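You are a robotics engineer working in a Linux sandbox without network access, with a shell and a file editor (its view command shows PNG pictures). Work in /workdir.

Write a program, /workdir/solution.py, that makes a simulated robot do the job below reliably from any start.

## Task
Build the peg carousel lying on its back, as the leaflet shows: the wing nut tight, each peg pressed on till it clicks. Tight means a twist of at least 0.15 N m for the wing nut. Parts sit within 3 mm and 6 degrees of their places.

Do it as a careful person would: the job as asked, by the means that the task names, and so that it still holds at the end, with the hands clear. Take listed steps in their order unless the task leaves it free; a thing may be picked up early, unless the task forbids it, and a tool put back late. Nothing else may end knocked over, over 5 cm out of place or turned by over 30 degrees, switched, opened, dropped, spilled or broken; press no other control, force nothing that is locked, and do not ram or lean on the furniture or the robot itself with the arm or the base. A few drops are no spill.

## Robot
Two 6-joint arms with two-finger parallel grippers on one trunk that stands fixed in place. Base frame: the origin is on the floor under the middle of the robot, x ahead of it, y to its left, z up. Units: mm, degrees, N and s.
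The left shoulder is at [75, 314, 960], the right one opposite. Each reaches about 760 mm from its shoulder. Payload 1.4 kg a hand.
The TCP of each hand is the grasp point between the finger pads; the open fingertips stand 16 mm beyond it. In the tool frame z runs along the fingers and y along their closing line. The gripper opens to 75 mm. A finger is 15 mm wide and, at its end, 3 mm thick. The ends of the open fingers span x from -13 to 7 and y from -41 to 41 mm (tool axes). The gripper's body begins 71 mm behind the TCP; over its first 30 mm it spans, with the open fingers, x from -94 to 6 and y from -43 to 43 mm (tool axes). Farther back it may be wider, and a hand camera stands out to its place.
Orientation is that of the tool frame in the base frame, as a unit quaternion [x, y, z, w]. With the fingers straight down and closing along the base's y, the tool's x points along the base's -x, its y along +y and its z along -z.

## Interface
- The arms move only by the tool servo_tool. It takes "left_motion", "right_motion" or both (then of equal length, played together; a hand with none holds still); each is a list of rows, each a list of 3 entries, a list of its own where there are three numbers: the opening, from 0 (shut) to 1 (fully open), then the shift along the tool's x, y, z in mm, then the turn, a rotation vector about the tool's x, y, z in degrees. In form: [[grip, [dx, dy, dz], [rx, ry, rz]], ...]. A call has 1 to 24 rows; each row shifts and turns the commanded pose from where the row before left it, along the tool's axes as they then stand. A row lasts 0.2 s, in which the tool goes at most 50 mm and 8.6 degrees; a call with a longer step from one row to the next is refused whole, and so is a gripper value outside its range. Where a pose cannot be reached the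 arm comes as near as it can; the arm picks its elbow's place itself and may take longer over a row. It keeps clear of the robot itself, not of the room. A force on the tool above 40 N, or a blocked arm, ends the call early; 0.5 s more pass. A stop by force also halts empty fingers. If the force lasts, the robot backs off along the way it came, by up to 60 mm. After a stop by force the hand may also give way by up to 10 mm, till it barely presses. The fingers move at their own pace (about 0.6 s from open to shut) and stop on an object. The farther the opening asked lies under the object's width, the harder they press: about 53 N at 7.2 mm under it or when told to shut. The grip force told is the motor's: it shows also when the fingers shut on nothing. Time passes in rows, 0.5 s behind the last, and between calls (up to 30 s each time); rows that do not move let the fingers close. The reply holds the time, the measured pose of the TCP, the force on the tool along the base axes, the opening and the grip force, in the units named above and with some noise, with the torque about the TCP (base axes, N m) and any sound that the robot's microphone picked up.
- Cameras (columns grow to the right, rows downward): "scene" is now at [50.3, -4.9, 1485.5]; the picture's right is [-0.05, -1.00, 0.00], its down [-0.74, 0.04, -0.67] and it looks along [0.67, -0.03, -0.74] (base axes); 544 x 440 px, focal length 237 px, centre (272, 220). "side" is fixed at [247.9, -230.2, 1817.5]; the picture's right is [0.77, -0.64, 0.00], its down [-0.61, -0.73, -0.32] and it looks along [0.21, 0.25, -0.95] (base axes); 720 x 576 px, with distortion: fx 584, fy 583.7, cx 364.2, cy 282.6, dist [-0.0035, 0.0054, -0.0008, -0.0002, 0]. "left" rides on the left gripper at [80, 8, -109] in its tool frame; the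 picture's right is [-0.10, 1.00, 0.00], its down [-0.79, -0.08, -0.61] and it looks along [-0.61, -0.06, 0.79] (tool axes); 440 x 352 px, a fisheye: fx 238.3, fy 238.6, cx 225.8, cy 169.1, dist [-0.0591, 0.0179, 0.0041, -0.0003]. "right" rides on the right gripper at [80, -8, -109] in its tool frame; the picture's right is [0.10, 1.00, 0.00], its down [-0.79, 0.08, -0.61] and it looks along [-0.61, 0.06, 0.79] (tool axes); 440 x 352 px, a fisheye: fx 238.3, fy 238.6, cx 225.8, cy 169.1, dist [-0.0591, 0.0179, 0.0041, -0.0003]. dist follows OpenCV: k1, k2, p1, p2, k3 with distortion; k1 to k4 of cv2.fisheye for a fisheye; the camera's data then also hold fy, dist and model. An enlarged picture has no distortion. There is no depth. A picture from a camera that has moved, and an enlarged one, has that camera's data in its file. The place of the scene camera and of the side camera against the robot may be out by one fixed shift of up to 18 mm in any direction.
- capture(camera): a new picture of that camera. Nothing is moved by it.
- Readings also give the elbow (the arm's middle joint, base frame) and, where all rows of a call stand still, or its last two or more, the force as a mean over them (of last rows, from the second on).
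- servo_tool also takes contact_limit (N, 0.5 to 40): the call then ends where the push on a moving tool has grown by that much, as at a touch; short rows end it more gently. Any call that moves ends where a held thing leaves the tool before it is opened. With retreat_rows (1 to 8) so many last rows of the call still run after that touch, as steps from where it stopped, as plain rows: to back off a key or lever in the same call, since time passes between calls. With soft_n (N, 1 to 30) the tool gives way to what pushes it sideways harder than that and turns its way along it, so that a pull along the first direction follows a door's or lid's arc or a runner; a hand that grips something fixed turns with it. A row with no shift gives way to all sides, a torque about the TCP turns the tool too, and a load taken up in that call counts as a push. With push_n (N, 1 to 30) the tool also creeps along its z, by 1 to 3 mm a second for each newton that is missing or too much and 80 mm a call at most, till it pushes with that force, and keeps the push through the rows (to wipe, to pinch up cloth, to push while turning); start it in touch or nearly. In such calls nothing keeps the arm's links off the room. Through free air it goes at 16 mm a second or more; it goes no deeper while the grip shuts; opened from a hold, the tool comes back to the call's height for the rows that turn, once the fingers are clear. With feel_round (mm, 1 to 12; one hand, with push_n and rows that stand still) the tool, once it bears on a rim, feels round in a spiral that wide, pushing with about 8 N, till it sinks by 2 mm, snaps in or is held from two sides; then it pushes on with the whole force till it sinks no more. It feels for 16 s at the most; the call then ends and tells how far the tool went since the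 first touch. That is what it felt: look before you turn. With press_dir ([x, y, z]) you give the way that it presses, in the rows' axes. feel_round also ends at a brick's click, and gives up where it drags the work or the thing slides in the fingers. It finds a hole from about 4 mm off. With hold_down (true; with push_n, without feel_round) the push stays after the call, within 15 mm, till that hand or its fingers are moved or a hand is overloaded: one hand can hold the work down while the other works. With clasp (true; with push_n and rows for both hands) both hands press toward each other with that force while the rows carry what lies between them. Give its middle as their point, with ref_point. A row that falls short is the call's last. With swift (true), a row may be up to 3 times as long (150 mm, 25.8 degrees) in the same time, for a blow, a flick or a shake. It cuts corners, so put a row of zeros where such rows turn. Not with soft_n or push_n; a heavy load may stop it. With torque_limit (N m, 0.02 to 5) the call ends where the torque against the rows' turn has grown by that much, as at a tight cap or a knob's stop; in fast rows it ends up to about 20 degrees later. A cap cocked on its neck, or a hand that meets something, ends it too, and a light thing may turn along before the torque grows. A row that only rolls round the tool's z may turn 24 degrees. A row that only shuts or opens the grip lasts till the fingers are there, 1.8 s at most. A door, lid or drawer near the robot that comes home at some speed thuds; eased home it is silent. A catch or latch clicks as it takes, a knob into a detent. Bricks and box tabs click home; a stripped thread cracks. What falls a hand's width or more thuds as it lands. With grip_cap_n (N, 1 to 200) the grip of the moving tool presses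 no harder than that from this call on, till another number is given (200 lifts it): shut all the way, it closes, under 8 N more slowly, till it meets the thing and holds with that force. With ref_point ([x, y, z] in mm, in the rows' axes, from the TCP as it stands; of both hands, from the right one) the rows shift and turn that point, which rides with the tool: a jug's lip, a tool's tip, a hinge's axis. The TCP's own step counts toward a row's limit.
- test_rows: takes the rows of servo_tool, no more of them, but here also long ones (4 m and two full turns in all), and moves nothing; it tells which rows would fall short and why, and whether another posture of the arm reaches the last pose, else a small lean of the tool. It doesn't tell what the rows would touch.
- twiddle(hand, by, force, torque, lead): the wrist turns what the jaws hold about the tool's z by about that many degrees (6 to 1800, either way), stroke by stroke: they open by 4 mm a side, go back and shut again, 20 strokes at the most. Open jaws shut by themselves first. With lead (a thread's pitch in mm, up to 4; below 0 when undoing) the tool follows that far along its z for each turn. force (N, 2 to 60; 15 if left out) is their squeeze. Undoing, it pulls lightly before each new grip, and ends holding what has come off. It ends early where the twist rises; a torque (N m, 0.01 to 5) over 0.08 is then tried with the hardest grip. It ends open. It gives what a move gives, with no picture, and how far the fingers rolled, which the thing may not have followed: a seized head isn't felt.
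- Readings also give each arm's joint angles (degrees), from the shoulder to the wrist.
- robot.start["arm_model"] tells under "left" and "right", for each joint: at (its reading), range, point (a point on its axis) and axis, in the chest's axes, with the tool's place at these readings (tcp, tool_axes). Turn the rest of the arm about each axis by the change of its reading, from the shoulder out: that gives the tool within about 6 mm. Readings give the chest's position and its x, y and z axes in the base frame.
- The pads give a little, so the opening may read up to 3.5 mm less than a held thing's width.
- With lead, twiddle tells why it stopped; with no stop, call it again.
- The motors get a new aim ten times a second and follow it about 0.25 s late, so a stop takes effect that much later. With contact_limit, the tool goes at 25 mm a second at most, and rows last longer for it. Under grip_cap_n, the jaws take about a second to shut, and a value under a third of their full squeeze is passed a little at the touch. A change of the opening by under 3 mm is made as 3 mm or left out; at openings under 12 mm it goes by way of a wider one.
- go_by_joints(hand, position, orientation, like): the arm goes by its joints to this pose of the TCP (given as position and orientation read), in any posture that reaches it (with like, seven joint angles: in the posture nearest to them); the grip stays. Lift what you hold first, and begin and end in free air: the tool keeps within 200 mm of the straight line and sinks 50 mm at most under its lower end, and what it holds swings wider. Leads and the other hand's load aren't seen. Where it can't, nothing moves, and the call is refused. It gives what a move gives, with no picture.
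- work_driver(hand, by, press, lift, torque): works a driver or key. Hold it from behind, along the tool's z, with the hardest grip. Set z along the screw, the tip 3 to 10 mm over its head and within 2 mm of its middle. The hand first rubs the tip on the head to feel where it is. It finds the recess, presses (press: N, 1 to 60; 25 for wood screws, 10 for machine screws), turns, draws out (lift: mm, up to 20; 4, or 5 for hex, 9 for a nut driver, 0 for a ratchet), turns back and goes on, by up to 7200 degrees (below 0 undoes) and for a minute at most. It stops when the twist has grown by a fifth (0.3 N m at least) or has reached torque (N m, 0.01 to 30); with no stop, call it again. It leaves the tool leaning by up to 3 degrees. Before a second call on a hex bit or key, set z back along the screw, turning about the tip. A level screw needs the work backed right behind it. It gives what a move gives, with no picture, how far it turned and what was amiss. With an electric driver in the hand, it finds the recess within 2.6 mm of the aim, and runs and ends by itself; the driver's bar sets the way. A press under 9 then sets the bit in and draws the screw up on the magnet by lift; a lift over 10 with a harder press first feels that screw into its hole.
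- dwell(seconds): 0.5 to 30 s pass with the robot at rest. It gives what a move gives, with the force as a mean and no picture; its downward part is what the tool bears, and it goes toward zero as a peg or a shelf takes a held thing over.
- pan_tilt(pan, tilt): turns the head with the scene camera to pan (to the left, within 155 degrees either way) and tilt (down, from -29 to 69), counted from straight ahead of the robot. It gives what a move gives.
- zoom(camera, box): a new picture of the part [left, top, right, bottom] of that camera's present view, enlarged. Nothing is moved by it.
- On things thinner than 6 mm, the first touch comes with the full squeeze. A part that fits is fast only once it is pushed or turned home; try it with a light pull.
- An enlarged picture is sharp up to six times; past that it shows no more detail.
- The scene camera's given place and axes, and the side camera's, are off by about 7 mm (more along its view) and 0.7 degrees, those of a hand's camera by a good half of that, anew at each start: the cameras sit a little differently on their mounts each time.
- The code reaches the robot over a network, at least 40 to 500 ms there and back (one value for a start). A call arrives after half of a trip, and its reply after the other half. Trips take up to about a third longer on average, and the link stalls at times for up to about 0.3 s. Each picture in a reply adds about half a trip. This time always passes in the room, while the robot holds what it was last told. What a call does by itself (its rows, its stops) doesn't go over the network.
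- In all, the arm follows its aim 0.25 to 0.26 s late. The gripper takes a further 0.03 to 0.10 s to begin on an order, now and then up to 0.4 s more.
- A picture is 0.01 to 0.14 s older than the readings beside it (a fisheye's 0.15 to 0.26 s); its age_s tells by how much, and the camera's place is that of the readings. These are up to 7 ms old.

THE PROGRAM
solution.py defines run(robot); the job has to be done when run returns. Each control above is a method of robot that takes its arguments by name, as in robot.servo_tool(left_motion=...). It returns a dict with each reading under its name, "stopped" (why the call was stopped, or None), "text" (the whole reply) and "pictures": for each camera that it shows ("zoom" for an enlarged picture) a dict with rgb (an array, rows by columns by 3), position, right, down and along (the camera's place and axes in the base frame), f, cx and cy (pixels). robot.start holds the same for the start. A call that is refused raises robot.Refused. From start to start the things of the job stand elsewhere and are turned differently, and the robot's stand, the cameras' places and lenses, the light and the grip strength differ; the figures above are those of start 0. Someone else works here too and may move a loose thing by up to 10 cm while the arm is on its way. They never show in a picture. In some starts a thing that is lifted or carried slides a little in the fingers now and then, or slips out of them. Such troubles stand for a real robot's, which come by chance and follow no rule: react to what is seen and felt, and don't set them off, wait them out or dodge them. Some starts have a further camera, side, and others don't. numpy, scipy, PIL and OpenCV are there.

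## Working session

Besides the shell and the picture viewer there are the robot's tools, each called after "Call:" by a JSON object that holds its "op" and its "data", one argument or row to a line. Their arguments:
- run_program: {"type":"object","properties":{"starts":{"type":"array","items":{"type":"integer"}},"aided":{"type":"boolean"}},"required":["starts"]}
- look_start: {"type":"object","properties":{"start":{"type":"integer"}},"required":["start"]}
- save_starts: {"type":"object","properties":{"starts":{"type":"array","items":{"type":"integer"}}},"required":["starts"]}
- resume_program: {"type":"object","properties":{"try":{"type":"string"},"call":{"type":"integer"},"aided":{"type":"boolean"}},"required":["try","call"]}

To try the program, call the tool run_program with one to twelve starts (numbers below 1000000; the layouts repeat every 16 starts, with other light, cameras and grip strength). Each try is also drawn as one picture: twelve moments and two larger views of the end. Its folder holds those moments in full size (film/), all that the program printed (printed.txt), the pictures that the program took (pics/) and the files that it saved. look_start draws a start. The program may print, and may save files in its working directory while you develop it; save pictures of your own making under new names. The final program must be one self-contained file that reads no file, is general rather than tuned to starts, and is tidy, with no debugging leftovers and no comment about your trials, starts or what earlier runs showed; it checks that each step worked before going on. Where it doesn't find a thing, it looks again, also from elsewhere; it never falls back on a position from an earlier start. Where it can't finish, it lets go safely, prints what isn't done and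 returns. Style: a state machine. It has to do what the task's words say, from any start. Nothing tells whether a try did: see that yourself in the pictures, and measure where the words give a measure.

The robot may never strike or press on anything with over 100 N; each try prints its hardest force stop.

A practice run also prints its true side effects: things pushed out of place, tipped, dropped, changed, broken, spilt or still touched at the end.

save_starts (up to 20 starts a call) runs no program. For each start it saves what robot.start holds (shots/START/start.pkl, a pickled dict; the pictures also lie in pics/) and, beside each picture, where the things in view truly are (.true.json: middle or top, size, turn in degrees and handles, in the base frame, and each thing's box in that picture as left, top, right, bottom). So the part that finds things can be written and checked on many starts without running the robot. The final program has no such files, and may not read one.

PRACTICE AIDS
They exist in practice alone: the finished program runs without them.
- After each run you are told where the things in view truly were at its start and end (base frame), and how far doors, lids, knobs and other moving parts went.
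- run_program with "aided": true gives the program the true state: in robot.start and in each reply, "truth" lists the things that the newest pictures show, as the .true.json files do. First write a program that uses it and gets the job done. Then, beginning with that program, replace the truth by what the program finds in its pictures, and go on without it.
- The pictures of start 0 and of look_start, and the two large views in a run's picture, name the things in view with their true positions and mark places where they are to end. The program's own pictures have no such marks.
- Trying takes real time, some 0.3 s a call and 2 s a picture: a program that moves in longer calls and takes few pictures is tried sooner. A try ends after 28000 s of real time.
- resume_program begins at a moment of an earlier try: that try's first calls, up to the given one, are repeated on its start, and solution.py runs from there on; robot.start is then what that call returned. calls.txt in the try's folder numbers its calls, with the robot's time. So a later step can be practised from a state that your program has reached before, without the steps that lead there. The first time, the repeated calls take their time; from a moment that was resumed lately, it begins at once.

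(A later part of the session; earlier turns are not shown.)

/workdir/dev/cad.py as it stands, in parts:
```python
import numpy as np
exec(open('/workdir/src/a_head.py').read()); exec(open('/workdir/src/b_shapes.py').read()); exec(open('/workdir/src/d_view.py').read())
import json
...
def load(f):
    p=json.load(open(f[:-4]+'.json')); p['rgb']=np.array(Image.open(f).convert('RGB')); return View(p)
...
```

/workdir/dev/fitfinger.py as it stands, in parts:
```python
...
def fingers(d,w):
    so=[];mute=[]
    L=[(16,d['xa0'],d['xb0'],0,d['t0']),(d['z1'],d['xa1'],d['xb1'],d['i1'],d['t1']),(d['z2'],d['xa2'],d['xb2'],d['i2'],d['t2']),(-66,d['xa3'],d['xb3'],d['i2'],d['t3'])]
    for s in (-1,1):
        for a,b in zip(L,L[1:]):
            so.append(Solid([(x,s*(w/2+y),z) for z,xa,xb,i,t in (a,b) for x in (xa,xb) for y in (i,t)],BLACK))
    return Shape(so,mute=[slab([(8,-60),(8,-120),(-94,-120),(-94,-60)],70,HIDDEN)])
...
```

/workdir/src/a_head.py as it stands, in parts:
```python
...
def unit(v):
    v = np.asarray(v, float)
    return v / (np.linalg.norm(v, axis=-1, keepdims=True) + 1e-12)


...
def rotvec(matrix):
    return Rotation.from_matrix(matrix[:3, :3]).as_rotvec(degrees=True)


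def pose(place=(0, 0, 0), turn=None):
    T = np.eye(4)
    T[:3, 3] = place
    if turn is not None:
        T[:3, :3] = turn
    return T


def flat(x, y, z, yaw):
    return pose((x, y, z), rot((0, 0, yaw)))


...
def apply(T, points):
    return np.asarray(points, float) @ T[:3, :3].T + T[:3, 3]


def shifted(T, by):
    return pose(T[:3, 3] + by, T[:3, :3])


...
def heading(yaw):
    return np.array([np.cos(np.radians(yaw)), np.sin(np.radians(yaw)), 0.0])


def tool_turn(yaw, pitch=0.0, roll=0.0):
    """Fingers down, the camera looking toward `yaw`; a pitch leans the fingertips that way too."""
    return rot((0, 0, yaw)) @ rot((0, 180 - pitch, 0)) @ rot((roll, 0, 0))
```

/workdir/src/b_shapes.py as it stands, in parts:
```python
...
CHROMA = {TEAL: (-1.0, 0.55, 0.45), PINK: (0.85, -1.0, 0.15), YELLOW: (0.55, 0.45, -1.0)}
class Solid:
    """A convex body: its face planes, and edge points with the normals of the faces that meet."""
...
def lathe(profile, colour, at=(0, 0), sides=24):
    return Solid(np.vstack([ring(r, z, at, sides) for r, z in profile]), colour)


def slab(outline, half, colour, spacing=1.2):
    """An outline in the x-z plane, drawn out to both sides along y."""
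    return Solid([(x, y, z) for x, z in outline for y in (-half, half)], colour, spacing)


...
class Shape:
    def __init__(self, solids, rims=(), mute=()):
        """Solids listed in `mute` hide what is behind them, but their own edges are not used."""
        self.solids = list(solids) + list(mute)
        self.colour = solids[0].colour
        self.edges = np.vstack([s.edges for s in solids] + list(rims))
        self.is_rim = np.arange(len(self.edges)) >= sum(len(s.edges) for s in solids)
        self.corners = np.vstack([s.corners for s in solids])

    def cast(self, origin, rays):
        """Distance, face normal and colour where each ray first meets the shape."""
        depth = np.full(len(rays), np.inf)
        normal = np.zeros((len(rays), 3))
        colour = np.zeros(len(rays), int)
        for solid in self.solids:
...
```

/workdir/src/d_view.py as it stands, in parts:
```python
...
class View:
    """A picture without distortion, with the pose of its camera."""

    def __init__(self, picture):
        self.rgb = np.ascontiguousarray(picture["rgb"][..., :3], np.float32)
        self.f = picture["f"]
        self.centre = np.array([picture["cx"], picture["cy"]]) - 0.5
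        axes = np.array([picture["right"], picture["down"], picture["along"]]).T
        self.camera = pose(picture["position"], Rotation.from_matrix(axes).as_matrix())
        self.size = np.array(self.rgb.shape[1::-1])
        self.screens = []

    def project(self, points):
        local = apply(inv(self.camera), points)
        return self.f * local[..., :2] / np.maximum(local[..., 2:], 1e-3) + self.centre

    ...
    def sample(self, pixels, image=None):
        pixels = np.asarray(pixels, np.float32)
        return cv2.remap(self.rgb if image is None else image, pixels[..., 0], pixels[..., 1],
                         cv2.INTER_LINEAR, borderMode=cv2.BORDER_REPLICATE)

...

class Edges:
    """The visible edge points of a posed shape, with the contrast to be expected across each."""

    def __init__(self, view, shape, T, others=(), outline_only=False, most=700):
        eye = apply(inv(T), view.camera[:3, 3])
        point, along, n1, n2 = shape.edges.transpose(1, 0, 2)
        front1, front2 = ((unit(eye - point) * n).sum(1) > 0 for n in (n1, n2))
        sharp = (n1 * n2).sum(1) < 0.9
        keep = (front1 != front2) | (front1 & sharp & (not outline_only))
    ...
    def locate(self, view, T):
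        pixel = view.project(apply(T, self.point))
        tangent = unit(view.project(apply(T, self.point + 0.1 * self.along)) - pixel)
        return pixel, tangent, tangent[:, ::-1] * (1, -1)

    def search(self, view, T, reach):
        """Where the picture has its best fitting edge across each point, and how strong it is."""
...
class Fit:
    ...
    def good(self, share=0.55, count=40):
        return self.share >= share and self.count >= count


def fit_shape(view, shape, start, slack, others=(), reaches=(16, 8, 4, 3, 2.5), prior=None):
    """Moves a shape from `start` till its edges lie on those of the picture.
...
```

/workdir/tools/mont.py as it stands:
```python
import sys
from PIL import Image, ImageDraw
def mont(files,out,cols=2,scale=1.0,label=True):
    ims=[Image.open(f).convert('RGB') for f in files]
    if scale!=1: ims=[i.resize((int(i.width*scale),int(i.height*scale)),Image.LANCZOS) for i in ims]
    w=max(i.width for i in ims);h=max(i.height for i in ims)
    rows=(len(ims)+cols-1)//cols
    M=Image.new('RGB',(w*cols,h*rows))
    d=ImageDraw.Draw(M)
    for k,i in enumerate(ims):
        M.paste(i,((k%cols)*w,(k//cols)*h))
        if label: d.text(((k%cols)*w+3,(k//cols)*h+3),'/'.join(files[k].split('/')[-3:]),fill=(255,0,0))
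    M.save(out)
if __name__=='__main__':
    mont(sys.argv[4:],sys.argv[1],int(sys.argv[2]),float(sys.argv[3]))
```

View /workdir/v/a.png

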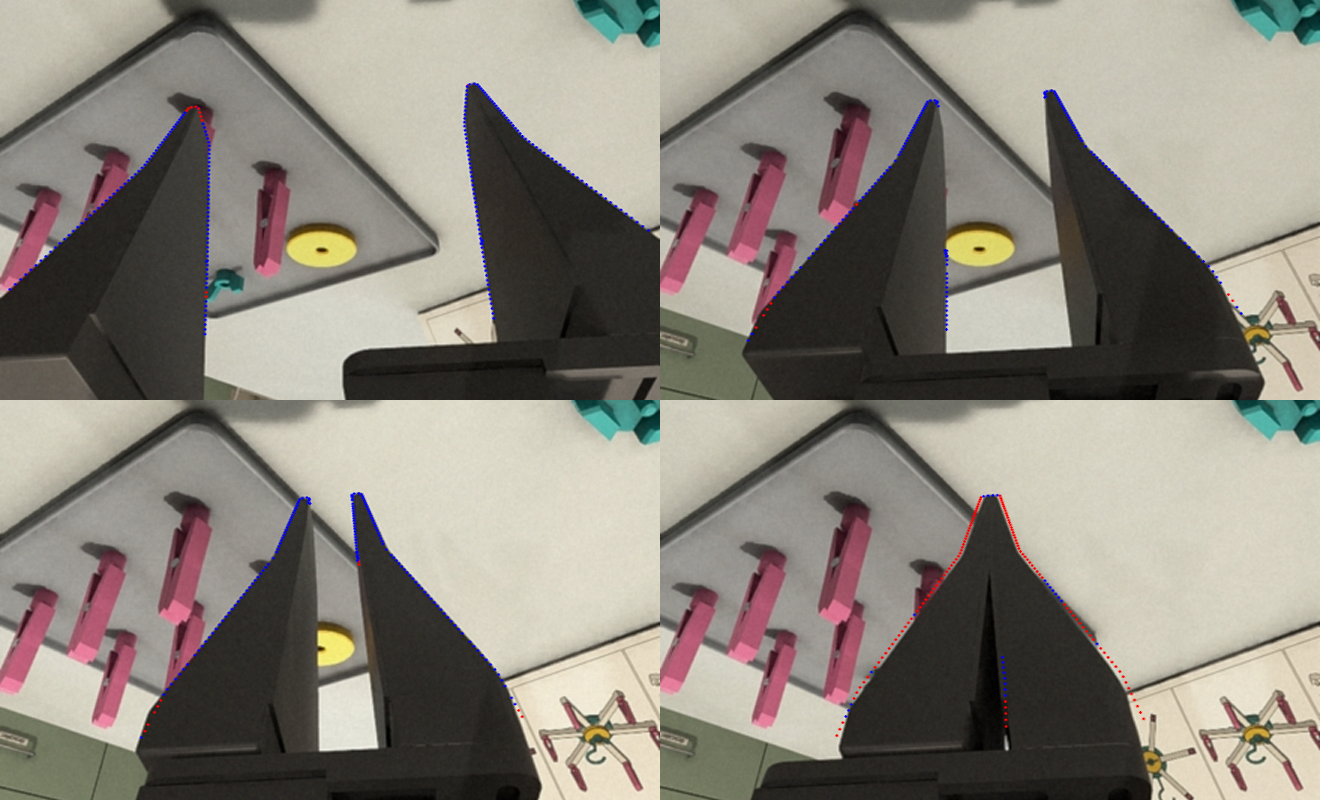

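```bash
cd /workdir; cat > src/c_parts.py <<'E'
# ---------------------------------------------------------------------------------------------
# The parts of the kit, each with its origin at the bottom of its bore or stud, and the fingers
# ---------------------------------------------------------------------------------------------
TABLE_Z, TRAY_Z = 740.0, 744.0
PIN_RADIUS, PIN_TOP, CENTRE_STUD_TOP = 21.0, 15.8, 43.9
ARM_LENGTH, ARM_STUD, ARM_UNDERSIDE, ARM_TOP, ARM_STUD_TOP = 105.0, 96.0, 4.1, 17.4, 28.0
DISC_TOP, NUT_TOP, PEG_TOP = 10.0, 22.0, 74.0
HOOK_YAW = 30.0
SLOT_ORDER = (60, 0, 300, 240, 180, 120)


def hub_shape():
    solids = [lathe([(40.9, 0), (40.9, 3.35)], TEAL, sides=72),
              lathe([(3.9, 3.35), (3.9, 42.6), (2.8, CENTRE_STUD_TOP)], TEAL)]
    wall = [(x, side * (x * np.tan(np.pi / 6) - gap / np.cos(np.pi / 6)), z)
            for z, inner, gap in ((3.35, 30.7, 7.57), (13.7, 30.7, 7.57), (PIN_TOP, 31.0, 8.97))
            for x in (inner, 38.15) for side in (-1, 1)]
    for yaw in SLOT_ORDER:
        solids.append(lathe([(3.35, 3.35), (3.35, 14.5), (2.2, PIN_TOP)], TEAL,
                            at=heading(yaw)[:2] * PIN_RADIUS))
        solids.append(Solid(apply(flat(0, 0, 0, yaw + 30), wall), TEAL))
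    hook = heading(HOOK_YAW)
    return Shape(solids, mute=[rod(38 * hook + 3 * UP, 72 * hook + 3 * UP, 3.3, HIDDEN)])


def arm_shape():
    def block(x0, x1, z0, z1, half):
        return slab([(x0, z0), (x1, z0), (x0, z1), (x1, z1)], half, WHITE)

    return Shape([block(2.7, ARM_LENGTH, ARM_UNDERSIDE, ARM_TOP, 6.92),
                  lathe([(7.5, ARM_UNDERSIDE), (7.5, ARM_TOP)], WHITE, sides=36),
                  lathe([(3.5, ARM_TOP), (3.5, 26.9), (2.3, ARM_STUD_TOP)], WHITE, at=(ARM_STUD, 0)),
                  block(22.4, 33.55, 0, ARM_UNDERSIDE, 5.95),
                  block(88.9, 104.3, 0, ARM_UNDERSIDE, 5.95)], rims=[rim(3.82, ARM_TOP)])


def disc_shape():
    return Shape([lathe([(26.9, 0), (28, 1.3), (28, 8.6), (26.9, DISC_TOP)], YELLOW, sides=60)],
                 rims=[rim(6.0, DISC_TOP, 1.0)])


def nut_shape():
    wing = [(6.0, 0.6), (21.0, 9.8), (21.1, NUT_TOP), (13.0, NUT_TOP), (6.0, 11.9)]
    return Shape([lathe([(8.95, 0), (8.95, 11.5)], TEAL, sides=32)]
                 + [slab([(side * x, z) for x, z in wing], 2.53, TEAL) for side in (-1, 1)],
                 rims=[rim(4.4, 11.5)])


def peg_shape():
    leg = [(9.15, 13.35), (6.6, 13.35), (1.75, 41.5), (6.75, 41.5)]
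    jaw = [(1.75, 41.5), (6.75, 41.5), (5.6, 67.9), (3.05, PEG_TOP), (0.05, 70.85), (0.05, 57.0)]
    solids = [lathe([(7.5, 0), (7.5, 12.5)], PINK, sides=32)]
    solids += [slab([(side * x, z) for x, z in outline], 6.1, PINK)
               for outline in (leg, jaw) for side in (-1, 1)]
    return Shape(solids, mute=[rod((0, -6.4, 42), (0, 6.4, 42), 3.2, HIDDEN),
                               lathe([(7.4, 12), (7.4, 15), (6, 18)], HIDDEN)])


def finger_shape(side, colour, margin=0.0):
    """One finger in the tool frame, with its pad at y = 0."""
    sections = [(16.0 + margin, 5.3, -7.7, 0.0, 2.55), (-11.45, 6.3, -28.9, 0.4, 7.0),
                (-49.1, 6.3, -62.3, 3.0, 23.1), (-66.0, 6.3, -75.0, 3.0, 26.1)]
    return [Solid([(x, side * y, z) for z, front, back, inner, outer in pair
                   for x in (front + margin, back - margin) for y in (inner, outer + margin)], colour)
            for pair in zip(sections, sections[1:])]


HUB, ARM, DISC, NUT, PEG = hub_shape(), arm_shape(), disc_shape(), nut_shape(), peg_shape()
FINGERS = {side: Shape(finger_shape(side, HIDDEN, 1.0)) for side in (-1, 1)}
PALM = Shape([slab([(8, -59), (8, -120), (-94, -120), (-94, -59)], 70, HIDDEN, spacing=50)])
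OPEN_FINGERS = Shape([Solid(solid.corners + (0, side * 37.5, 0), BLACK)
                      for side in (-1, 1) for solid in finger_shape(side, BLACK)], mute=PALM.solids)


E
cat > src/e_kin.py <<'E'
# ---------------------------------------------------------------------------------------------
# Kinematics. Joints: swing, shoulder, elbow, wrist pitch, wrist yaw, roll
# ---------------------------------------------------------------------------------------------
SHOULDER_Z, SHOULDER_OUT, UPPER_ARM, FOREARM, WRIST_LINK = 960.0, 20.0, 263.9, 252.3, 74.0
WRIST_TO_TCP = np.array([44.1, 0.0, 166.3])
JOINT_LOW = np.array([-140.0, -88.0, 14.0, -74.2, -88.0, -118.0])
JOINT_HIGH = np.array([140.0, 118.0, 161.0, 101.7, 88.0, 118.0])


def about(axis, angle):
    c, s = np.cos(np.radians(angle)), np.sin(np.radians(angle))
    i, j = (axis + 1) % 3, (axis + 2) % 3
    R = np.eye(3)
    R[i, i], R[i, j], R[j, i], R[j, j] = c, -s, s, c
    return R


class Chain:
    def __init__(self, base):
        self.base = np.array([base[0], base[1], SHOULDER_Z])

    def forward(self, q):
        a = np.radians(np.cumsum(q[1:4]))
        links = np.array([UPPER_ARM, FOREARM, WRIST_LINK])
        swing = about(2, q[0])
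        R = swing @ about(1, q[1:4].sum()) @ about(0, q[4]) @ about(2, q[5])
        wrist = self.base + swing @ (SHOULDER_OUT + links @ np.sin(a), 0, links @ np.cos(a))
        return pose(wrist + R @ WRIST_TO_TCP, R)

    def inverse(self, T):
        """The joint angles for a pose; the elbow comes out negative where it is out of reach."""
        x, y, z = T[:3, 3] - T[:3, :3] @ WRIST_TO_TCP - self.base
        swing = np.degrees(np.arctan2(y, x))
        R = about(2, -swing) @ T[:3, :3]
        pitch = np.arctan2(R[0, 2], R[2, 2]) % (2 * np.pi)
        out = np.hypot(x, y) - SHOULDER_OUT - WRIST_LINK * np.sin(pitch)
        up = z - WRIST_LINK * np.cos(pitch)
        cosine = (out ** 2 + up ** 2 - UPPER_ARM ** 2 - FOREARM ** 2) / (2 * UPPER_ARM * FOREARM)
        elbow = np.arccos(max(cosine, -1)) if cosine <= 1 else -np.arccosh(cosine)
        shoulder = np.arctan2(out, up) - np.arctan2(FOREARM * np.sin(elbow), UPPER_ARM + FOREARM * np.cos(elbow))
        return np.r_[swing, np.degrees([shoulder, elbow, pitch - shoulder - elbow,
                                        np.arcsin(np.clip(-R[1, 2], -1, 1)), np.arctan2(R[1, 0], R[1, 1])])]

    def margin(self, T):
        """How many degrees the tightest joint has to spare at this pose."""
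        q = self.inverse(T)
        return min((q - JOINT_LOW).min(), (JOINT_HIGH - q).min())

    def within_reach(self, T, margin=8.0):
        """The pose itself, or else the same place with the fingers leaning outward as far as needed."""
        outward = unit((T[:3, 3] - self.base) * (1, 1, 0))
        options = [pose(T[:3, 3], rot(np.cross(outward, UP) * lean) @ T[:3, :3]) for lean in range(0, 70, 3)]
        return max(options, key=lambda option: min(self.margin(option), margin))


E
cat > dev/t_kin.py <<'E'
import pickle
for f in ('a_head','b_shapes','c_parts','d_view','e_kin'): exec(open(f'/workdir/src/{f}.py').read())
np.set_printoptions(precision=2,suppress=True,linewidth=200)
for s in (0,2,7):
    st=pickle.load(open(f'shots/{s}/start.pkl','rb'))
    for h in ('left','right'):
        c=Chain(np.array(st['arm_model'][h]['point'][0]))
        T=pose(st[h+'_position'],Rotation.from_quat(st[h+'_orientation']).as_matrix())
        q=c.inverse(T); print(q,st[h+'_joint angles'],np.abs(c.forward(q)-T).max().round(5),c.margin(T).round(1))
T=pose((650,300,760),tool_turn(-90)); c=Chain((60,300)); print(c.inverse(T), c.within_reach(T))
E
python dev/t_kin.py
```

```text
[43.11 23.27 67.78 88.48 -0.5  42.54] [-43.1, 23.3, 0.0, 81.6, 74.7, 90.5, -42.5] 0.0 13.2
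[-25.99   6.19  89.93  84.5    0.55 -25.53] [-26.0, 6.2, 0.0, 103.7, 70.7, 90.6, -25.5] 0.0 17.2
[-45.85  19.91  71.75  87.78  -0.41 -45.39] [45.9, 19.9, 0.0, 85.5, 74.0, 90.4, 45.3] 0.0 13.9
[-44.6    4.79  79.03  96.27   0.57 -44.03] [-44.6, 4.9, 0.0, 92.7, 82.5, 90.5, -44.0] 0.0 5.4
[-47.2   22.61  68.16  88.75  -0.18 -46.51] [47.2, 22.6, 0.0, 81.9, 75.0, 90.2, 46.5] 0.0 12.9
[-6.78  6.25 89.13 84.38  0.08 -7.7 ] [-6.8, 6.1, 0.0, 103.1, 70.4, 90.1, -7.7] 0.0 17.3
[ -4.27 111.98 -53.32 121.34   0.    85.73] [[ -0.     0.95   0.31 650.  ]
 [  1.     0.    -0.   300.  ]
 [ -0.     0.31  -0.95 760.  ]
 [  0.     0.     0.     1.  ]]
```

```bash
cd /workdir; cat >> src/d_view.py <<'E'
def search_shape(view, shape, guess, radius, turns=(0,), rises=(0,), others=(), keep=3):
    """The likeliest poses of a shape that is shifted sideways from `guess` and turned about the vertical."""
    middle = apply(guess, shape.middle)
    scale = view.f / np.linalg.norm(middle - view.camera[:3, 3])
    blur = max(1.5 * scale, 1.2)
    smooth = cv2.GaussianBlur(view.rgb, (0, 0), blur)
    tone = smooth @ np.float32(CHROMA.get(shape.colour, (1 / 3, 1 / 3, 1 / 3)))
    slope = np.dstack(np.gradient(tone)[::-1]) * blur / (smooth.mean(2, keepdims=True) + 25)
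    slope = np.float32(slope / (np.linalg.norm(slope, axis=2, keepdims=True) + 0.03))
    slope[[0, -1]] = slope[:, [0, -1]] = 0
    steps = np.arange(-radius, radius + 0.1, 2.0)
    grid = np.array([(x, y, 0) for x in steps for y in steps if np.hypot(x, y) <= radius + 0.1])
    found = []
    for turn, rise in itertools.product(turns, rises):
        T = pose(middle + rise * UP, rot(turn * UP)) @ pose(-middle) @ guess
        edges = Edges(view, shape, T, others, outline_only=shape.colour in CHROMA, most=130)
        if len(edges.point) < 10:
            continue
        across = edges.locate(view, T)[2]
        sign = np.sign(edges.weights @ CHROMA.get(shape.colour, (1, 1, 1)))
        pixels = view.project(apply(T, edges.point) + grid[:, None])
        response = (view.sample(pixels, slope) * across).sum(2) * sign
        score = np.where(edges.signed, response, 0.7 * np.abs(response)).sum(1) / (len(sign) + 10)
        for _ in range(keep):
            best = score.argmax()
            found.append((score[best], shifted(T, grid[best])))
            score[np.linalg.norm(grid - grid[best], axis=1) < 8] = -1
    chosen = []
    for score, T in sorted(found, key=lambda item: -item[0]):
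        if len(chosen) < keep and all(shape.distance(T, other) > 6 for other in chosen):
            chosen.append(T)
    return chosen


E
python - <<'E'
s=open('/workdir/src/b_shapes.py').read()
s=s.replace("""        self.corners = np.vstack([s.corners for s in solids])
""","""        self.corners = np.vstack([s.corners for s in solids])
        self.middle = (self.corners.max(0) + self.corners.min(0)) / 2
        self.box = np.array(list(itertools.product(*zip(self.corners.min(0), self.corners.max(0)))))

    def distance(self, A, B):
        return np.linalg.norm(apply(A, self.box) - apply(B, self.box), axis=1).mean()
""")
open('/workdir/src/b_shapes.py','w').write(s)
s=open('/workdir/src/d_view.py').read()
s=s.replace("""    def __init__(self, picture):""","""    def __init__(self, picture, camera=None):""")
s=s.replace("""        self.camera = pose(picture["position"], Rotation.from_matrix(axes).as_matrix())
""","""        given = pose(picture["position"], Rotation.from_matrix(axes).as_matrix())
        self.camera = given if camera is None else camera
""")
s=s.replace("""class Edges:""",'''def zoom_box(lens, local, least=40):
    """The square part of a camera's whole picture that holds these points (in the camera's axes)."""
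    sideways = np.linalg.norm(local[:, :2], axis=1) + 1e-9
    angle = np.minimum(np.arctan2(sideways, local[:, 2]), 1.2)
    if lens.get("model") == "fisheye":
        bent = angle * np.polyval(np.r_[lens["dist"][::-1], 1], angle ** 2)
    else:
        bent = np.tan(angle)
    pixels = lens["f"] * local[:, :2] * (bent / sideways)[:, None] + (lens["cx"], lens["cy"])
    size = np.array(lens["rgb"].shape[1::-1])
    low, high = np.clip(pixels.min(0), 0, size), np.clip(pixels.max(0), 0, size)
    half = np.minimum(max((high - low).max(), least) / 2, size / 2)
    middle = np.clip((low + high) / 2, half, size - half)
    return [float(v) for v in np.r_[middle - half, middle + half]]


class Edges:''')
open('/workdir/src/d_view.py','w').write(s)
E
cat > src/f_hand.py <<'E'
# ---------------------------------------------------------------------------------------------
# One arm with its gripper and camera
# ---------------------------------------------------------------------------------------------
FULL_OPENING = 75.0
SHAKE = np.array([0.6, 2.0, -1.6, 1.0, -1.0, 0.9])


class Hand:
    def __init__(self, robot, side):
        self.robot, self.side = robot, side
        self.chain = Chain(robot.start["arm_model"][side]["point"][0])
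        self.lens = robot.start["pictures"][side]
        self.zero = np.zeros(6)
        self.lag = np.zeros(6)
        self.note(robot.start)
        self.aim = self.read.copy()
        self.opening = FULL_OPENING
        self.mount = inv(self.read) @ View(self.lens).camera

    def note(self, reply):
        self.reply = reply
        self.read = pose(reply[self.side + "_position"],
                         Rotation.from_quat(reply[self.side + "_orientation"]).as_matrix())
        self.joints = self.chain.inverse(self.read)
        self.width = reply[self.side + "_width"]
        self.force = np.array(reply[self.side + "_force"])
        return reply

    @property
    def tool(self):
        """The best estimate of where the tool truly is."""
        return self.chain.forward(self.joints + self.zero)

    def command_for(self, goal):
        return self.chain.inverse(goal) - self.zero - self.lag

    def play(self, commands, **options):
        """Runs through joint commands, with rows put in wherever a step would be too long."""
        rows, aims = [], []
        aim = self.aim
        for command in commands:
            target, first = self.chain.forward(command), self.chain.inverse(aim)
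            step = inv(aim) @ target
            count = int(max(np.linalg.norm(step[:3, 3]) / 40, np.linalg.norm(rotvec(step)) / 7.5,
                            np.abs(command - first).max() / 9)) + 1
            for share in np.arange(1, count + 1) / count:
                target = self.chain.forward(first + share * (command - first))
                step = inv(aim) @ target
                rows.append([self.opening / FULL_OPENING, step[:3, 3].tolist(), rotvec(step).tolist()])
                aims.append(target)
                aim = target
        for first in range(0, len(rows), 24):
            reply = self.note(self.robot.servo_tool(**{self.side + "_motion": rows[first:first + 24]}, **options))
            if reply["stopped"]:
                self.aim = self.chain.forward(self.joints - self.lag)
                return False
            self.aim = aims[first:first + 24][-1]
        return True

    def settle(self, goal, rows=22):
        """Goes to a nearby pose with a dying shake, which takes the joints' friction out of the result."""
        centre = self.command_for(goal)
        self.play([centre + SHAKE * (1 - k / rows) * (-1) ** (k // 2) for k in range(rows + 1)])
        self.lag += 0.5 * (self.joints - centre - self.lag)

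    def look(self, points):
        """An enlarged picture that holds these points."""
        box = zoom_box(self.lens, apply(inv(self.tool @ self.mount), points))
        reply = self.robot.zoom(camera=self.side, box=box)
        view = View(reply["pictures"]["zoom"], self.tool @ self.mount)
        view.screens = [(PALM, self.tool)] + [(finger, self.tool @ pose((0, side * self.width / 2, 0)))
                                              for side, finger in FINGERS.items()]
        return view

    def find_fingers(self):
        """Corrects the camera's place on the hand by where its picture shows the open fingers."""
        view = self.look(apply(self.tool, [(6, y, z) for y in (-55, 55) for z in (30, -45)]))
        view.screens = []
        fit = fit_shape(view, OPEN_FINGERS, self.tool, (4, 4, 4, 0.4, 0.4, 0.4), reaches=(24, 20, 12, 8, 5, 3))
        if fit.good(0.6):
            self.mount = inv(fit.T) @ view.camera
        return fit


E
cat > dev/lib.py <<'E'
import glob as _g
for _f in sorted(_g.glob('/workdir/src/[a-y]_*.py')): exec(compile(open(_f).read(),_f,'exec'))
import pickle,json,time
from PIL import Image
np.set_printoptions(precision=2,suppress=True,linewidth=200)
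def load(f):
    p=json.load(open(f[:-4]+'.json')); p['rgb']=np.array(Image.open(f).convert('RGB')); return View(p)
def draw(v,items,scale=1.5,others=()):
    im=cv2.resize(v.rgb,None,fx=scale,fy=scale,interpolation=cv2.INTER_CUBIC).clip(0,255).astype(np.uint8)
    for sh,T in items:
        e=Edges(v,sh,T,[o for o in list(items)+list(others) if o[1] is not T])
        if not len(e.point): continue
        px,t,a=e.locate(v,T); tg,_,s=e.search(v,T,3)
        ok=(np.linalg.norm(tg-px,axis=1)<1.3)&(s>0.1)
        for p,o in zip(px,ok):
            cv2.circle(im,tuple((((p+0.5)*scale-0.5)*16).astype(int)),10,(0,0,255) if o else (255,0,0),-1,cv2.LINE_AA,4)
    return im
def save(ims,f,cols=2):
    h=max(i.shape[0] for i in ims);w=max(i.shape[1] for i in ims)
    M=np.zeros((h*((len(ims)+cols-1)//cols),w*cols,3),np.uint8)
    for k,i in enumerate(ims): M[k//cols*h:k//cols*h+i.shape[0],k%cols*w:k%cols*w+i.shape[1]]=i
    Image.fromarray(M).save(f)
def truth(reply,name): return [t for t in reply['truth'] if t['name']==name]
def hub_truth(t):
    yaw=t['yaw']+60; c=np.array(t['centre'][:2])-heading(yaw+30)[:2]*37
    return flat(c[0],c[1],TABLE_Z,yaw)
E
cat > solution.py <<'E'
import sys; sys.path.insert(0,'/workdir/dev')
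from lib import *
def run(robot):
    L=Hand(robot,'left'); R=Hand(robot,'right'); out=[]; ims=[]
    H0=hub_truth(truth(robot.start,'carousel hub')[0]); print(truth(robot.start,'carousel hub')[0],H0[:3,3])
    rng=np.random.default_rng(1)
    for h,s in ((L,1),(R,-1)): h.play([np.array([s*35,10,95,75,0,0.])])
    for h,s in ((L,1),(R,-1)):
        az=np.degrees(np.arctan2(*(H0[:3,3]-h.chain.base)[1::-1]))
        n=0
        while n<22:
            yaw=az+rng.uniform(-110,110); T=pose(turn=tool_turn(yaw,rng.uniform(-15,35),rng.uniform(-20,20)))
            T[:3,3]=H0[:3,3]+UP*20-T[:3,:3]@(rng.uniform(-10,60),rng.uniform(-20,20),rng.uniform(75,130))
            if h.chain.margin(T)<6 or T[2,3]<830: continue
            n+=1
            if n==1: h.play([h.command_for(h.chain.within_reach(shifted(T,UP*60)))])
            h.play([h.command_for(T)])
            if n%2: h.settle(T)
            else: h.play([h.command_for(T)]*3)
            if n==1:
                m0=h.mount.copy(); f=h.find_fingers(); print('mount',(h.mount-m0)[:3,3],rotvec(h.mount@inv(m0)),f.share,f.count)
            v=h.look(apply(H0,HUB.box*(1.5,1.5,1)))
            t=time.time()
            c=search_shape(v,HUB,H0,30,(0,),(-10,0,10),keep=2)
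            f=max((fit_shape(v,HUB,T0,(15,15,15,6,6,8)) for T0 in c),key=lambda f:f.share)
            print(h.side,n,(f.T[:3,3]-H0[:3,3]).round(1),rotvec(f.T@inv(H0)).round(1),round(f.share,2),round(time.time()-t,2),(h.joints-h.chain.inverse(h.aim)).round(1))
            out.append((h.side,n,h.joints.copy(),inv(h.tool)@f.T,f.share,h.chain.inverse(h.aim),f.spread))
            if n<4: ims.append(draw(v,[(HUB,f.T)],1))
        h.play([np.array([s*35,10,95,75,0,0.])])
    pickle.dump((H0,out),open('cal.pkl','wb')); save(ims,'fits.png',3)
E
```

```text
(no output)
```

Call:
{"op": "run_program", "data": {
  "starts": [13],
  "aided": true
}}

```text
start 13: the program crashed; ended at 5 s after 3 calls; force stops 0; side effects: none; picture: runs/009_start13/film.png
truly, at the start (base frame, mm): carousel hub middle [436.0, 59.0, 761.0], turned 0.0 degrees; carousel arm middle [316.0, 343.0, 758.0], turned -92.0 degrees; carousel arm middle [359.0, 341.0, 758.0], turned -92.0 degrees; carousel arm middle [402.0, 339.0, 758.0], turned -92.0 degrees; carousel arm middle [445.0, 338.0, 758.0], turned -92.0 degrees; carousel arm middle [488.0, 336.0, 758.0], turned -92.0 degrees; carousel arm middle [531.0, 334.0, 758.0], turned -92.0 degrees; locking disc middle [524.0, -212.0, 749.0], turned -93.0 degrees; swivel peg middle [366.0, -177.0, 781.0], turned -93.0 degrees; swivel peg middle [361.0, -252.0, 781.0], turned -93.0 degrees; swivel peg middle [357.0, -327.0, 781.0], turned -93.0 degrees; swivel peg middle [436.0, -182.0, 781.0], turned -93.0 degrees; swivel peg middle [431.0, -256.0, 781.0], turned -93.0 degrees; swivel peg middle [427.0, -331.0, 781.0], turned -93.0 degrees; wing nut middle [518.0, -317.0, 755.0], turned -93.0 degrees; arm tray middle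 [424.0, 339.0, 746.0], turned -92.0 degrees
truly, at the end (base frame, mm): carousel hub middle [436.0, 59.0, 761.0], turned 0.0 degrees; carousel arm middle [316.0, 343.0, 758.0], turned -92.0 degrees; carousel arm middle [359.0, 341.0, 758.0], turned -92.0 degrees; carousel arm middle [402.0, 339.0, 758.0], turned -92.0 degrees; carousel arm middle [445.0, 338.0, 758.0], turned -92.0 degrees; carousel arm middle [488.0, 336.0, 758.0], turned -92.0 degrees; carousel arm middle [531.0, 334.0, 758.0], turned -92.0 degrees; locking disc middle [524.0, -212.0, 749.0], turned -93.0 degrees; swivel peg middle [366.0, -177.0, 781.0], turned -93.0 degrees; swivel peg middle [361.0, -252.0, 781.0], turned -93.0 degrees; swivel peg middle [357.0, -327.0, 781.0], turned -93.0 degrees; swivel peg middle [436.0, -182.0, 781.0], turned -93.0 degrees; swivel peg middle [431.0, -256.0, 781.0], turned -93.0 degrees; swivel peg middle [427.0, -331.0, 781.0], turned -93.0 degrees; wing nut middle [518.0, -317.0, 755.0], turned -93.0 degrees; arm tray middle [424.0, 339.0, 746.0], turned -92.0 degrees
{'name': 'carousel hub', 'centre': [436.0, 59.0, 761.0], 'size': [82.0, 156.0, 45.0], 'yaw': 0.0, 'tilt': 0, 'foot_top_z': [739.0, 784.0]} [436.  22. 740.]
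Traceback (most recent call last):
  File "solution.py", line 16, in run
    if n==1: h.play([h.command_for(h.chain.within_reach(shifted(T,UP*60)))])
             ~~~~~~^^^^^^^^^^^^^^^^^^^^^^^^^^^^^^^^^^^^^^^^^^^^^^^^^^^^^^^^^
  File "/workdir/src/f_hand.py", line 53, in play
    reply = self.note(self.robot.servo_tool(**{self.side + "_motion": rows[first:first + 24]}, **options))
                      ~~~~~~~~~~~~~~~~~~~~~^^^^^^^^^^^^^^^^^^^^^^^^^^^^^^^^^^^^^^^^^^^^^^^^^^^^^^^^^^^^^^
Refused: row 11 steps farther than a row can; nothing moved
```

```bash
cd /workdir; python - <<'E'
s=open('src/f_hand.py').read()
a=s.index("    def play("); b=s.index("    def settle(")
s=s[:a]+'''    def play(self, commands, **options):
        """Runs through joint commands, with rows put in wherever a step would be too long."""
        aims = [self.aim]
        for command in commands:
            first = self.chain.inverse(aims[-1])
            for count in itertools.count(1):
                way = [self.chain.forward(q) for q in np.linspace(first, command, count + 1)]
                steps = [inv(a) @ b for a, b in zip(way, way[1:])]
                if all(np.linalg.norm(s[:3, 3]) < 45 and np.linalg.norm(rotvec(s)) < 8.3 for s in steps):
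                    break
            aims += way[1:]
        for first in range(0, len(aims) - 1, 24):
            way = aims[first:first + 25]
            steps = [inv(a) @ b for a, b in zip(way, way[1:])]
            rows = [[self.opening / FULL_OPENING, s[:3, 3].tolist(), rotvec(s).tolist()] for s in steps]
            if self.note(self.robot.servo_tool(**{self.side + "_motion": rows}, **options))["stopped"]:
                self.aim = self.chain.forward(self.joints - self.lag)
                return False
            self.aim = way[-1]
        return True

'''+s[b:]
open('src/f_hand.py','w').write(s)
E
```

```text
(no output)
```

Call:
{"op": "run_program", "data": {
  "starts": [13],
  "aided": true
}}

```text
start 13: the program ran to its end; ended at 341 s after 141 calls; force stops 0; side effects: none; picture: runs/010_start13/film.png
truly, at the start (base frame, mm): carousel hub middle [436.0, 59.0, 761.0], turned 0.0 degrees; carousel arm middle [316.0, 343.0, 758.0], turned -92.0 degrees; carousel arm middle [359.0, 341.0, 758.0], turned -92.0 degrees; carousel arm middle [402.0, 339.0, 758.0], turned -92.0 degrees; carousel arm middle [445.0, 338.0, 758.0], turned -92.0 degrees; carousel arm middle [488.0, 336.0, 758.0], turned -92.0 degrees; carousel arm middle [531.0, 334.0, 758.0], turned -92.0 degrees; locking disc middle [524.0, -212.0, 749.0], turned -93.0 degrees; swivel peg middle [366.0, -177.0, 781.0], turned -93.0 degrees; swivel peg middle [361.0, -252.0, 781.0], turned -93.0 degrees; swivel peg middle [357.0, -327.0, 781.0], turned -93.0 degrees; swivel peg middle [436.0, -182.0, 781.0], turned -93.0 degrees; swivel peg middle [431.0, -256.0, 781.0], turned -93.0 degrees; swivel peg middle [427.0, -331.0, 781.0], turned -93.0 degrees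; wing nut middle [518.0, -317.0, 755.0], turned -93.0 degrees; arm tray middle [424.0, 339.0, 746.0], turned -92.0 degrees
truly, at the end (base frame, mm): carousel hub middle [436.0, 59.0, 761.0], turned 0.0 degrees; carousel arm middle [316.0, 343.0, 758.0], turned -92.0 degrees; carousel arm middle [359.0, 341.0, 758.0], turned -92.0 degrees; carousel arm middle [402.0, 339.0, 758.0], turned -92.0 degrees; carousel arm middle [445.0, 338.0, 758.0], turned -92.0 degrees; carousel arm middle [488.0, 336.0, 758.0], turned -92.0 degrees; carousel arm middle [531.0, 334.0, 758.0], turned -92.0 degrees; locking disc middle [524.0, -212.0, 749.0], turned -93.0 degrees; swivel peg middle [366.0, -177.0, 781.0], turned -93.0 degrees; swivel peg middle [361.0, -252.0, 781.0], turned -93.0 degrees; swivel peg middle [357.0, -327.0, 781.0], turned -93.0 degrees; swivel peg middle [436.0, -182.0, 781.0], turned -93.0 degrees; swivel peg middle [431.0, -256.0, 781.0], turned -93.0 degrees; swivel peg middle [427.0, -331.0, 781.0], turned -93.0 degrees; wing nut middle [518.0, -317.0, 755.0], turned -93.0 degrees; arm tray middle [424.0, 339.0, 746.0], turned -92.0 degrees
 6. ] [-3.4 -1.8 -0. ] 0.77 0.28 [-0.3  1.1 -0.1  0.4  0.6  0.8]
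left 17 [  2.1 -13.7   5.4] [-3.6 -1.6  0.2] 0.86 0.28 [ 0.1 -0.3  1.4 -0.6 -0.3 -0. ]
left 18 [ -1.3 -18.1   1.7] [-3.9 -0.8 -0.5] 0.8 0.26 [ 0.1  1.4 -0.4  0.4  0.6  0.6]
left 19 [  4.1 -11.3   8.3] [-2.7 -1.9 -0.3] 0.91 0.22 [ 0.2 -0.   0.3 -0.   0.1  0.3]
left 20 [  0.3 -18.3   7.2] [-4.  -1.4 -1. ] 0.83 0.22 [ 0.4  1.3 -0.4  0.6  0.6 -0.8]
left 21 [ -3.4 -17.7  -0.2] [-3.8 -0.3  0.1] 0.81 0.23 [ 0.1  0.2  0.4 -0.1  0.2 -0.1]
left 22 [  2.5 -12.1   3.3] [-3.3 -1.5  0.1] 0.72 0.28 [-0.3  1.3  0.   0.2  0.6  0.6]
mount [-0.24 -1.5   8.22] [ 0.27 -0.24 -0.09] 0.9734513274336283 226
right 1 [ 3.3 -6.7 -3.2] [-2.5  0.3  0.5] 0.67 0.24 [0.1 0.4 0.1 0.5 0.  0. ]
right 2 [ 0.7 -8.  -5. ] [-2.4  0.7  0.4] 0.87 0.22 [ 0.3  1.6 -1.1 -0.5  0.9 -0.5]
right 3 [ 0.5 -1.6  0. ] [-1.   1.   1.2] 0.75 0.3 [ 0.   0.1  0.6 -0.3  0.3  0.2]
right 4 [ 3.5 -6.7 -4. ] [-2.4  0.1  0.3] 0.75 0.26 [ 0.4  1.8 -1.   1.2 -0.4 -0.7]
right 5 [ 4.7 -3.3 -1.9] [-1.7  0.   0.3] 0.71 0.29 [ 0.   0.3 -0.   0.3  0.  -0.2]
right 6 [ 2.3 -8.2 -2.9] [-2.6  0.3  0.6] 0.79 0.29 [ 0.3 -1.7  1.6 -1.1 -0.3 -0.7]
right 7 [ 0.1 -2.6 -1.6] [-1.   0.6  0.8] 0.78 0.33 [ 0.   0.6 -0.4  0.3  0.1  0.1]
right 8 [ 2.8  0.3 -2.1] [-0.9  0.2  0.5] 0.74 0.31 [-0.3  1.8 -1.   0.9  0.4 -0.6]
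right 9 [ 4.9 -8.6  1.6] [-2.4 -0.   0.8] 0.67 0.33 [-0.   0.6 -0.8  0.5 -0.1 -0.1]
right 10 [ 1.4 -3.  -2. ] [-1.3  1.   0.9] 0.8 0.31 [ 0.3  1.6 -1.   1.1  0.7  0.4]
right 11 [ 4.9 -8.6 -1.8] [-2.7  0.   0.2] 0.68 0.27 [-0.   0.4 -0.3  0.7  0.  -0.1]
right 12 [ 3.  -8.  -1.6] [-2.7  0.2  0.6] 0.66 0.25 [ 0.2 -1.3  1.  -0.5  0.8 -0.3]
right 13 [ 7.2 -2.6  6.8] [-1.6 -0.1  1.2] 0.9 0.31 [-0.1  0.2 -0.1  0.  -0.2 -0. ]
right 14 [ 2.8 -8.8  0.3] [-2.3  0.4  0.9] 0.62 0.31 [ 0.1  1.9 -1.  -0.3  0.5 -1. ]
right 15 [ 2.  -3.4 -0.8] [-1.   0.3  0.6] 0.7 0.28 [-0.1  0.7 -0.3  0.6  0.   0.1]
right 16 [ 1.9 -7.2 -1.1] [-2.6  0.1  0.9] 0.64 0.26 [-0.4 -1.2 -0.8  1.  -0.5 -0.6]
right 17 [ 4.8 -5.2  0.4] [-1.7 -0.3  0.5] 0.65 0.28 [0.  0.  0.4 0.3 0.1 0.1]
right 18 [ 6.  -4.4 -0.6] [-1.7 -0.4  0.5] 0.72 0.25 [-0.1  1.4 -0.8  1.  -0.8 -0.6]
right 19 [ 2.6 -6.2 -4.8] [-2.6  0.3  0.5] 0.77 0.27 [ 0.   0.2  0.1 -0.   0.1  0.1]
right 20 [ 5.8 -7.8 -0.3] [-2.7 -0.5  0.4] 0.78 0.27 [-0.   1.4 -0.6  0.9 -0.5  0.5]
right 21 [ 3.5 -0.6 -4.7] [-1.   0.3  0.1] 0.86 0.38 [-0.   0.3  0.1  0.6  0.2  0.1]
right 22 [ 6.1 -6.9 -3.1] [-2.4 -0.5  0. ] 0.84 0.26 [-0.4  1.3 -0.8  1.1 -0.6 -0.3]
```

```bash
cd /workdir; grep mount runs/010_start13/printed.txt; cat > dev/cal.py <<'E'
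import sys; sys.path.insert(0,'/workdir/dev')
from lib import *
from scipy.optimize import least_squares
H0,out=pickle.load(open(sys.argv[1],'rb'))
for side,y in (('left',300),('right',-300)):
    c=Chain((60,y)); O=[o for o in out if o[0]==side]
    def grav(q):
        a=np.radians(np.cumsum(q[1:4])); T=c.forward(q)
        return np.array([0,np.sin(a[0])*1.3+np.sin(a[1])*0.8,np.sin(a[1]),np.sin(a[2]),np.sin(np.radians(q[4]))*np.cos(a[2]),0])
    def res(x,mode):
        r=[]
        for o in O:
            q=o[2]+x[:6]
            if 'g' in mode: q=q+x[9:15]*grav(o[2])
            if 'b' in mode: q=q+x[21:27]*np.clip((o[2]-o[5])/np.array([.4,1.5,1,.7,.7,.6]),-1,1)
            T=c.forward(q)
            if 'm' in mode: T=T@pose(x[15:18],rot(x[18:21]))
            E=T@o[3]; Hh=shifted(H0,(x[6],x[7],0))@flat(0,0,0,x[8])
            r.append(np.r_[E[:3,3]-Hh[:3,3],rotvec(E@inv(Hh))*3])
        return np.r_[np.ravel(r),x*0.05,x[6:9]*2]
    for mode in ('','m','g','gm','gmb'):
        s=least_squares(res,np.zeros(27),args=(mode,)); r=s.fun[:6*len(O)].reshape(-1,6)/[1,1,1,3,3,3]
        print(side,mode,'rms',r.std(0),'zero',s.x[:6],'hub',s.x[6:9]); 
        if mode: print('     g',s.x[9:15],'m',s.x[15:21],'b',s.x[21:])
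    print('settle lag',np.mean([o[2]-o[5] for o in O if o[1]%2],0),np.std([o[2]-o[5] for o in O if o[1]%2],0))
    print('fit sd',np.sqrt(np.mean([np.diag(o[6]) for o in O],0)))
E
python dev/cal.py runs/010_start13/cal.pkl
```

```text
mount [ 0.42 -4.35 -0.5 ] [ 0.09 -0.45  0.08] 0.9737991266375546 229
mount [-0.24 -1.5   8.22] [ 0.27 -0.24 -0.09] 0.9734513274336283 226
left  rms [2.21 2.38 0.84 0.4  0.36 0.18] zero [ 0.24  1.44 -1.79  3.38 -1.82  0.07] hub [-1.92  1.39  0.18]
left m rms [1.19 1.21 0.94 0.2  0.17 0.17] zero [ 0.29  1.81 -2.05  3.15 -1.87  0.06] hub [-1.47  1.09  0.01]
     g [ 0. -0.  0.  0. -0.  0.] m [ 1.36 -0.25 -2.17  0.02  0.56  0.27] b [0. 0. 0. 0. 0. 0.]
left g rms [1.31 1.98 0.8  0.3  0.27 0.18] zero [ 0.24  2.34 -3.06  3.77 -1.9  -0.07] hub [-1.15  0.8   0.3 ]
     g [ 0.   -0.2   0.14  2.09  0.91  0.  ] m [0. 0. 0. 0. 0. 0.] b [0. 0. 0. 0. 0. 0.]
left gm rms [0.95 1.05 0.78 0.23 0.19 0.17] zero [ 0.25  2.63 -2.51  3.75 -1.88 -0.01] hub [-0.67  0.46  0.22]
     g [ 0.   -0.32 -0.51  0.99 -0.1   0.  ] m [ 1.65 -0.1  -0.43  0.    0.47  0.08] b [0. 0. 0. 0. 0. 0.]
left gmb rms [0.77 0.75 0.62 0.23 0.17 0.11] zero [ 0.2   2.57 -3.21  3.68 -1.93  0.04] hub [-0.65  0.45  0.21]
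     g [-0.   -0.29  0.27  1.19 -0.23 -0.  ] m [ 1.44  0.04 -0.48 -0.    0.47  0.  ] b [ 0.24  0.09 -0.1  -0.08  0.13  0.07]
settle lag [ 0.06  0.07  0.44 -0.15  0.09  0.06] [0.07 0.21 0.35 0.21 0.16 0.15]
fit sd [0.2  0.19 0.36 0.29 0.27 0.16]
right  rms [1.84 2.1  1.22 0.52 0.45 0.18] zero [-0.11 -1.1   1.97 -2.06 -1.34  1.12] hub [ 1.77  1.55 -0.23]
right m rms [1.15 0.7  1.19 0.18 0.19 0.12] zero [-0.12 -0.7   1.9  -2.56 -1.25  0.47] hub [1.91 1.58 0.41]
     g [-0.  0. -0. -0. -0.  0.] m [ 1.19  0.54 -3.15 -0.2   0.61  0.04] b [0. 0. 0. 0. 0. 0.]
right g rms [0.99 1.27 0.6  0.37 0.3  0.22] zero [-0.11 -2.91 -0.22 -2.61 -1.37  1.05] hub [ 0.6   0.54 -0.16]
     g [0.   0.79 3.03 1.23 1.82 0.  ] m [0. 0. 0. 0. 0. 0.] b [0. 0. 0. 0. 0. 0.]
right gm rms [0.93 0.62 0.57 0.18 0.23 0.17] zero [-0.17 -3.59  1.98 -2.36 -1.33  0.48] hub [0.83 0.66 0.29]
     g [-0.    1.01  0.71  0.86  1.42 -0.  ] m [ 1.31  0.51  2.61 -0.16  0.42  0.08] b [0. 0. 0. 0. 0. 0.]
right gmb rms [0.87 0.5  0.5  0.17 0.22 0.15] zero [-0.16 -3.65  1.3  -2.47 -1.33  0.5 ] hub [0.85 0.68 0.28]
     g [0.   1.05 1.48 0.81 1.37 0.  ] m [ 1.13  0.52  2.09 -0.14  0.41  0.1 ] b [0.12 0.1  0.04 0.05 0.05 0.08]
settle lag [-0.02  0.35 -0.05  0.3   0.06  0.04] [0.06 0.2  0.38 0.28 0.12 0.11]
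fit sd [0.18 0.17 0.33 0.29 0.3  0.15]
```

View /workdir/runs/010_start13/fits.png

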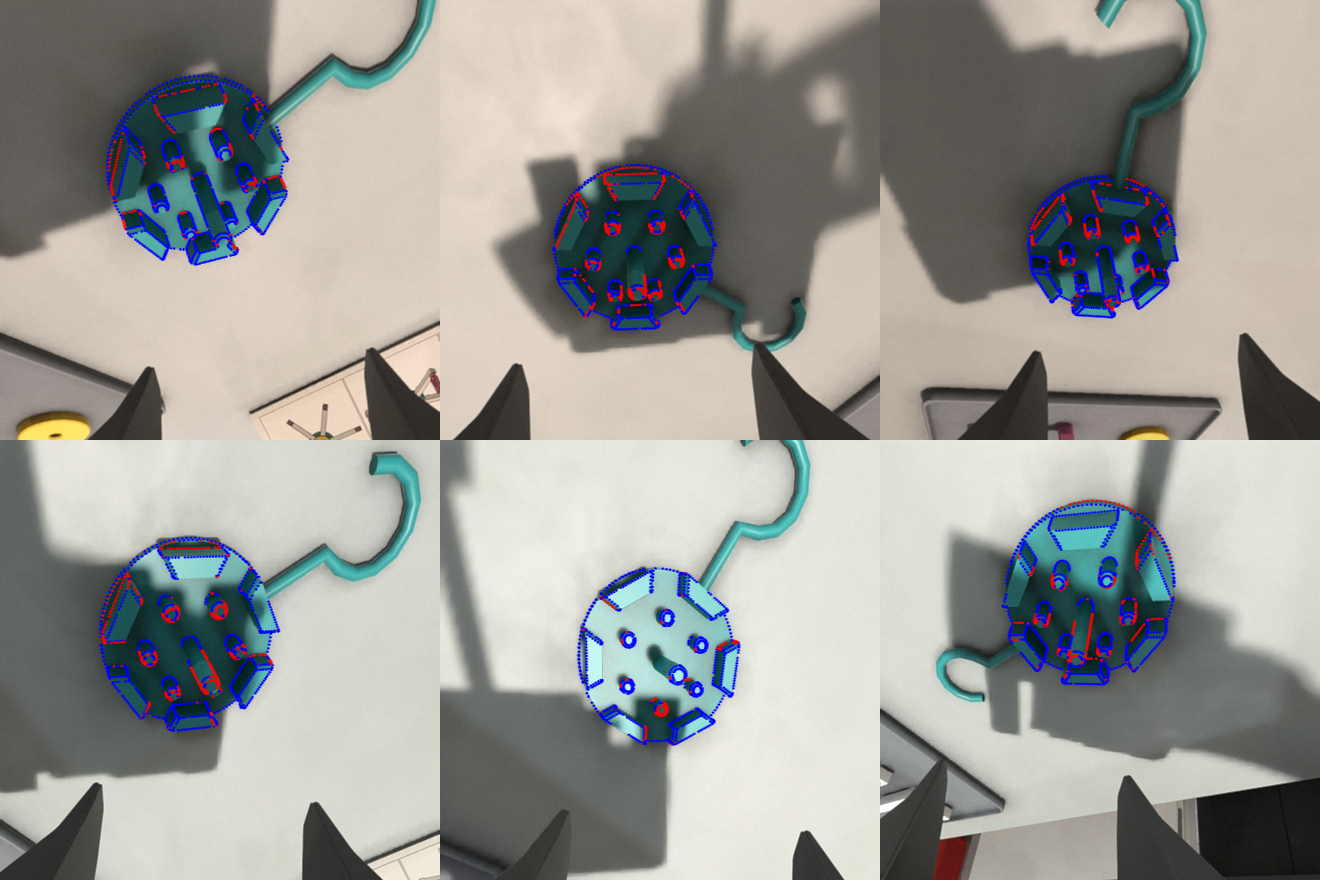

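```bash
cd /workdir; P=runs/008_start0/pics; python tools/mont.py v/a.png 2 1.6 $P/033_right.png $P/043_right.png; ls runs/010_start13/film | head -20
```

```text
00_0s.png
01_20s.png
02_42s.png
03_73s.png
04_93s.png
05_111s.png
06_138s.png
07_167s.png
08_198s.png
09_252s.png
10_298s.png
11_341s.png
```

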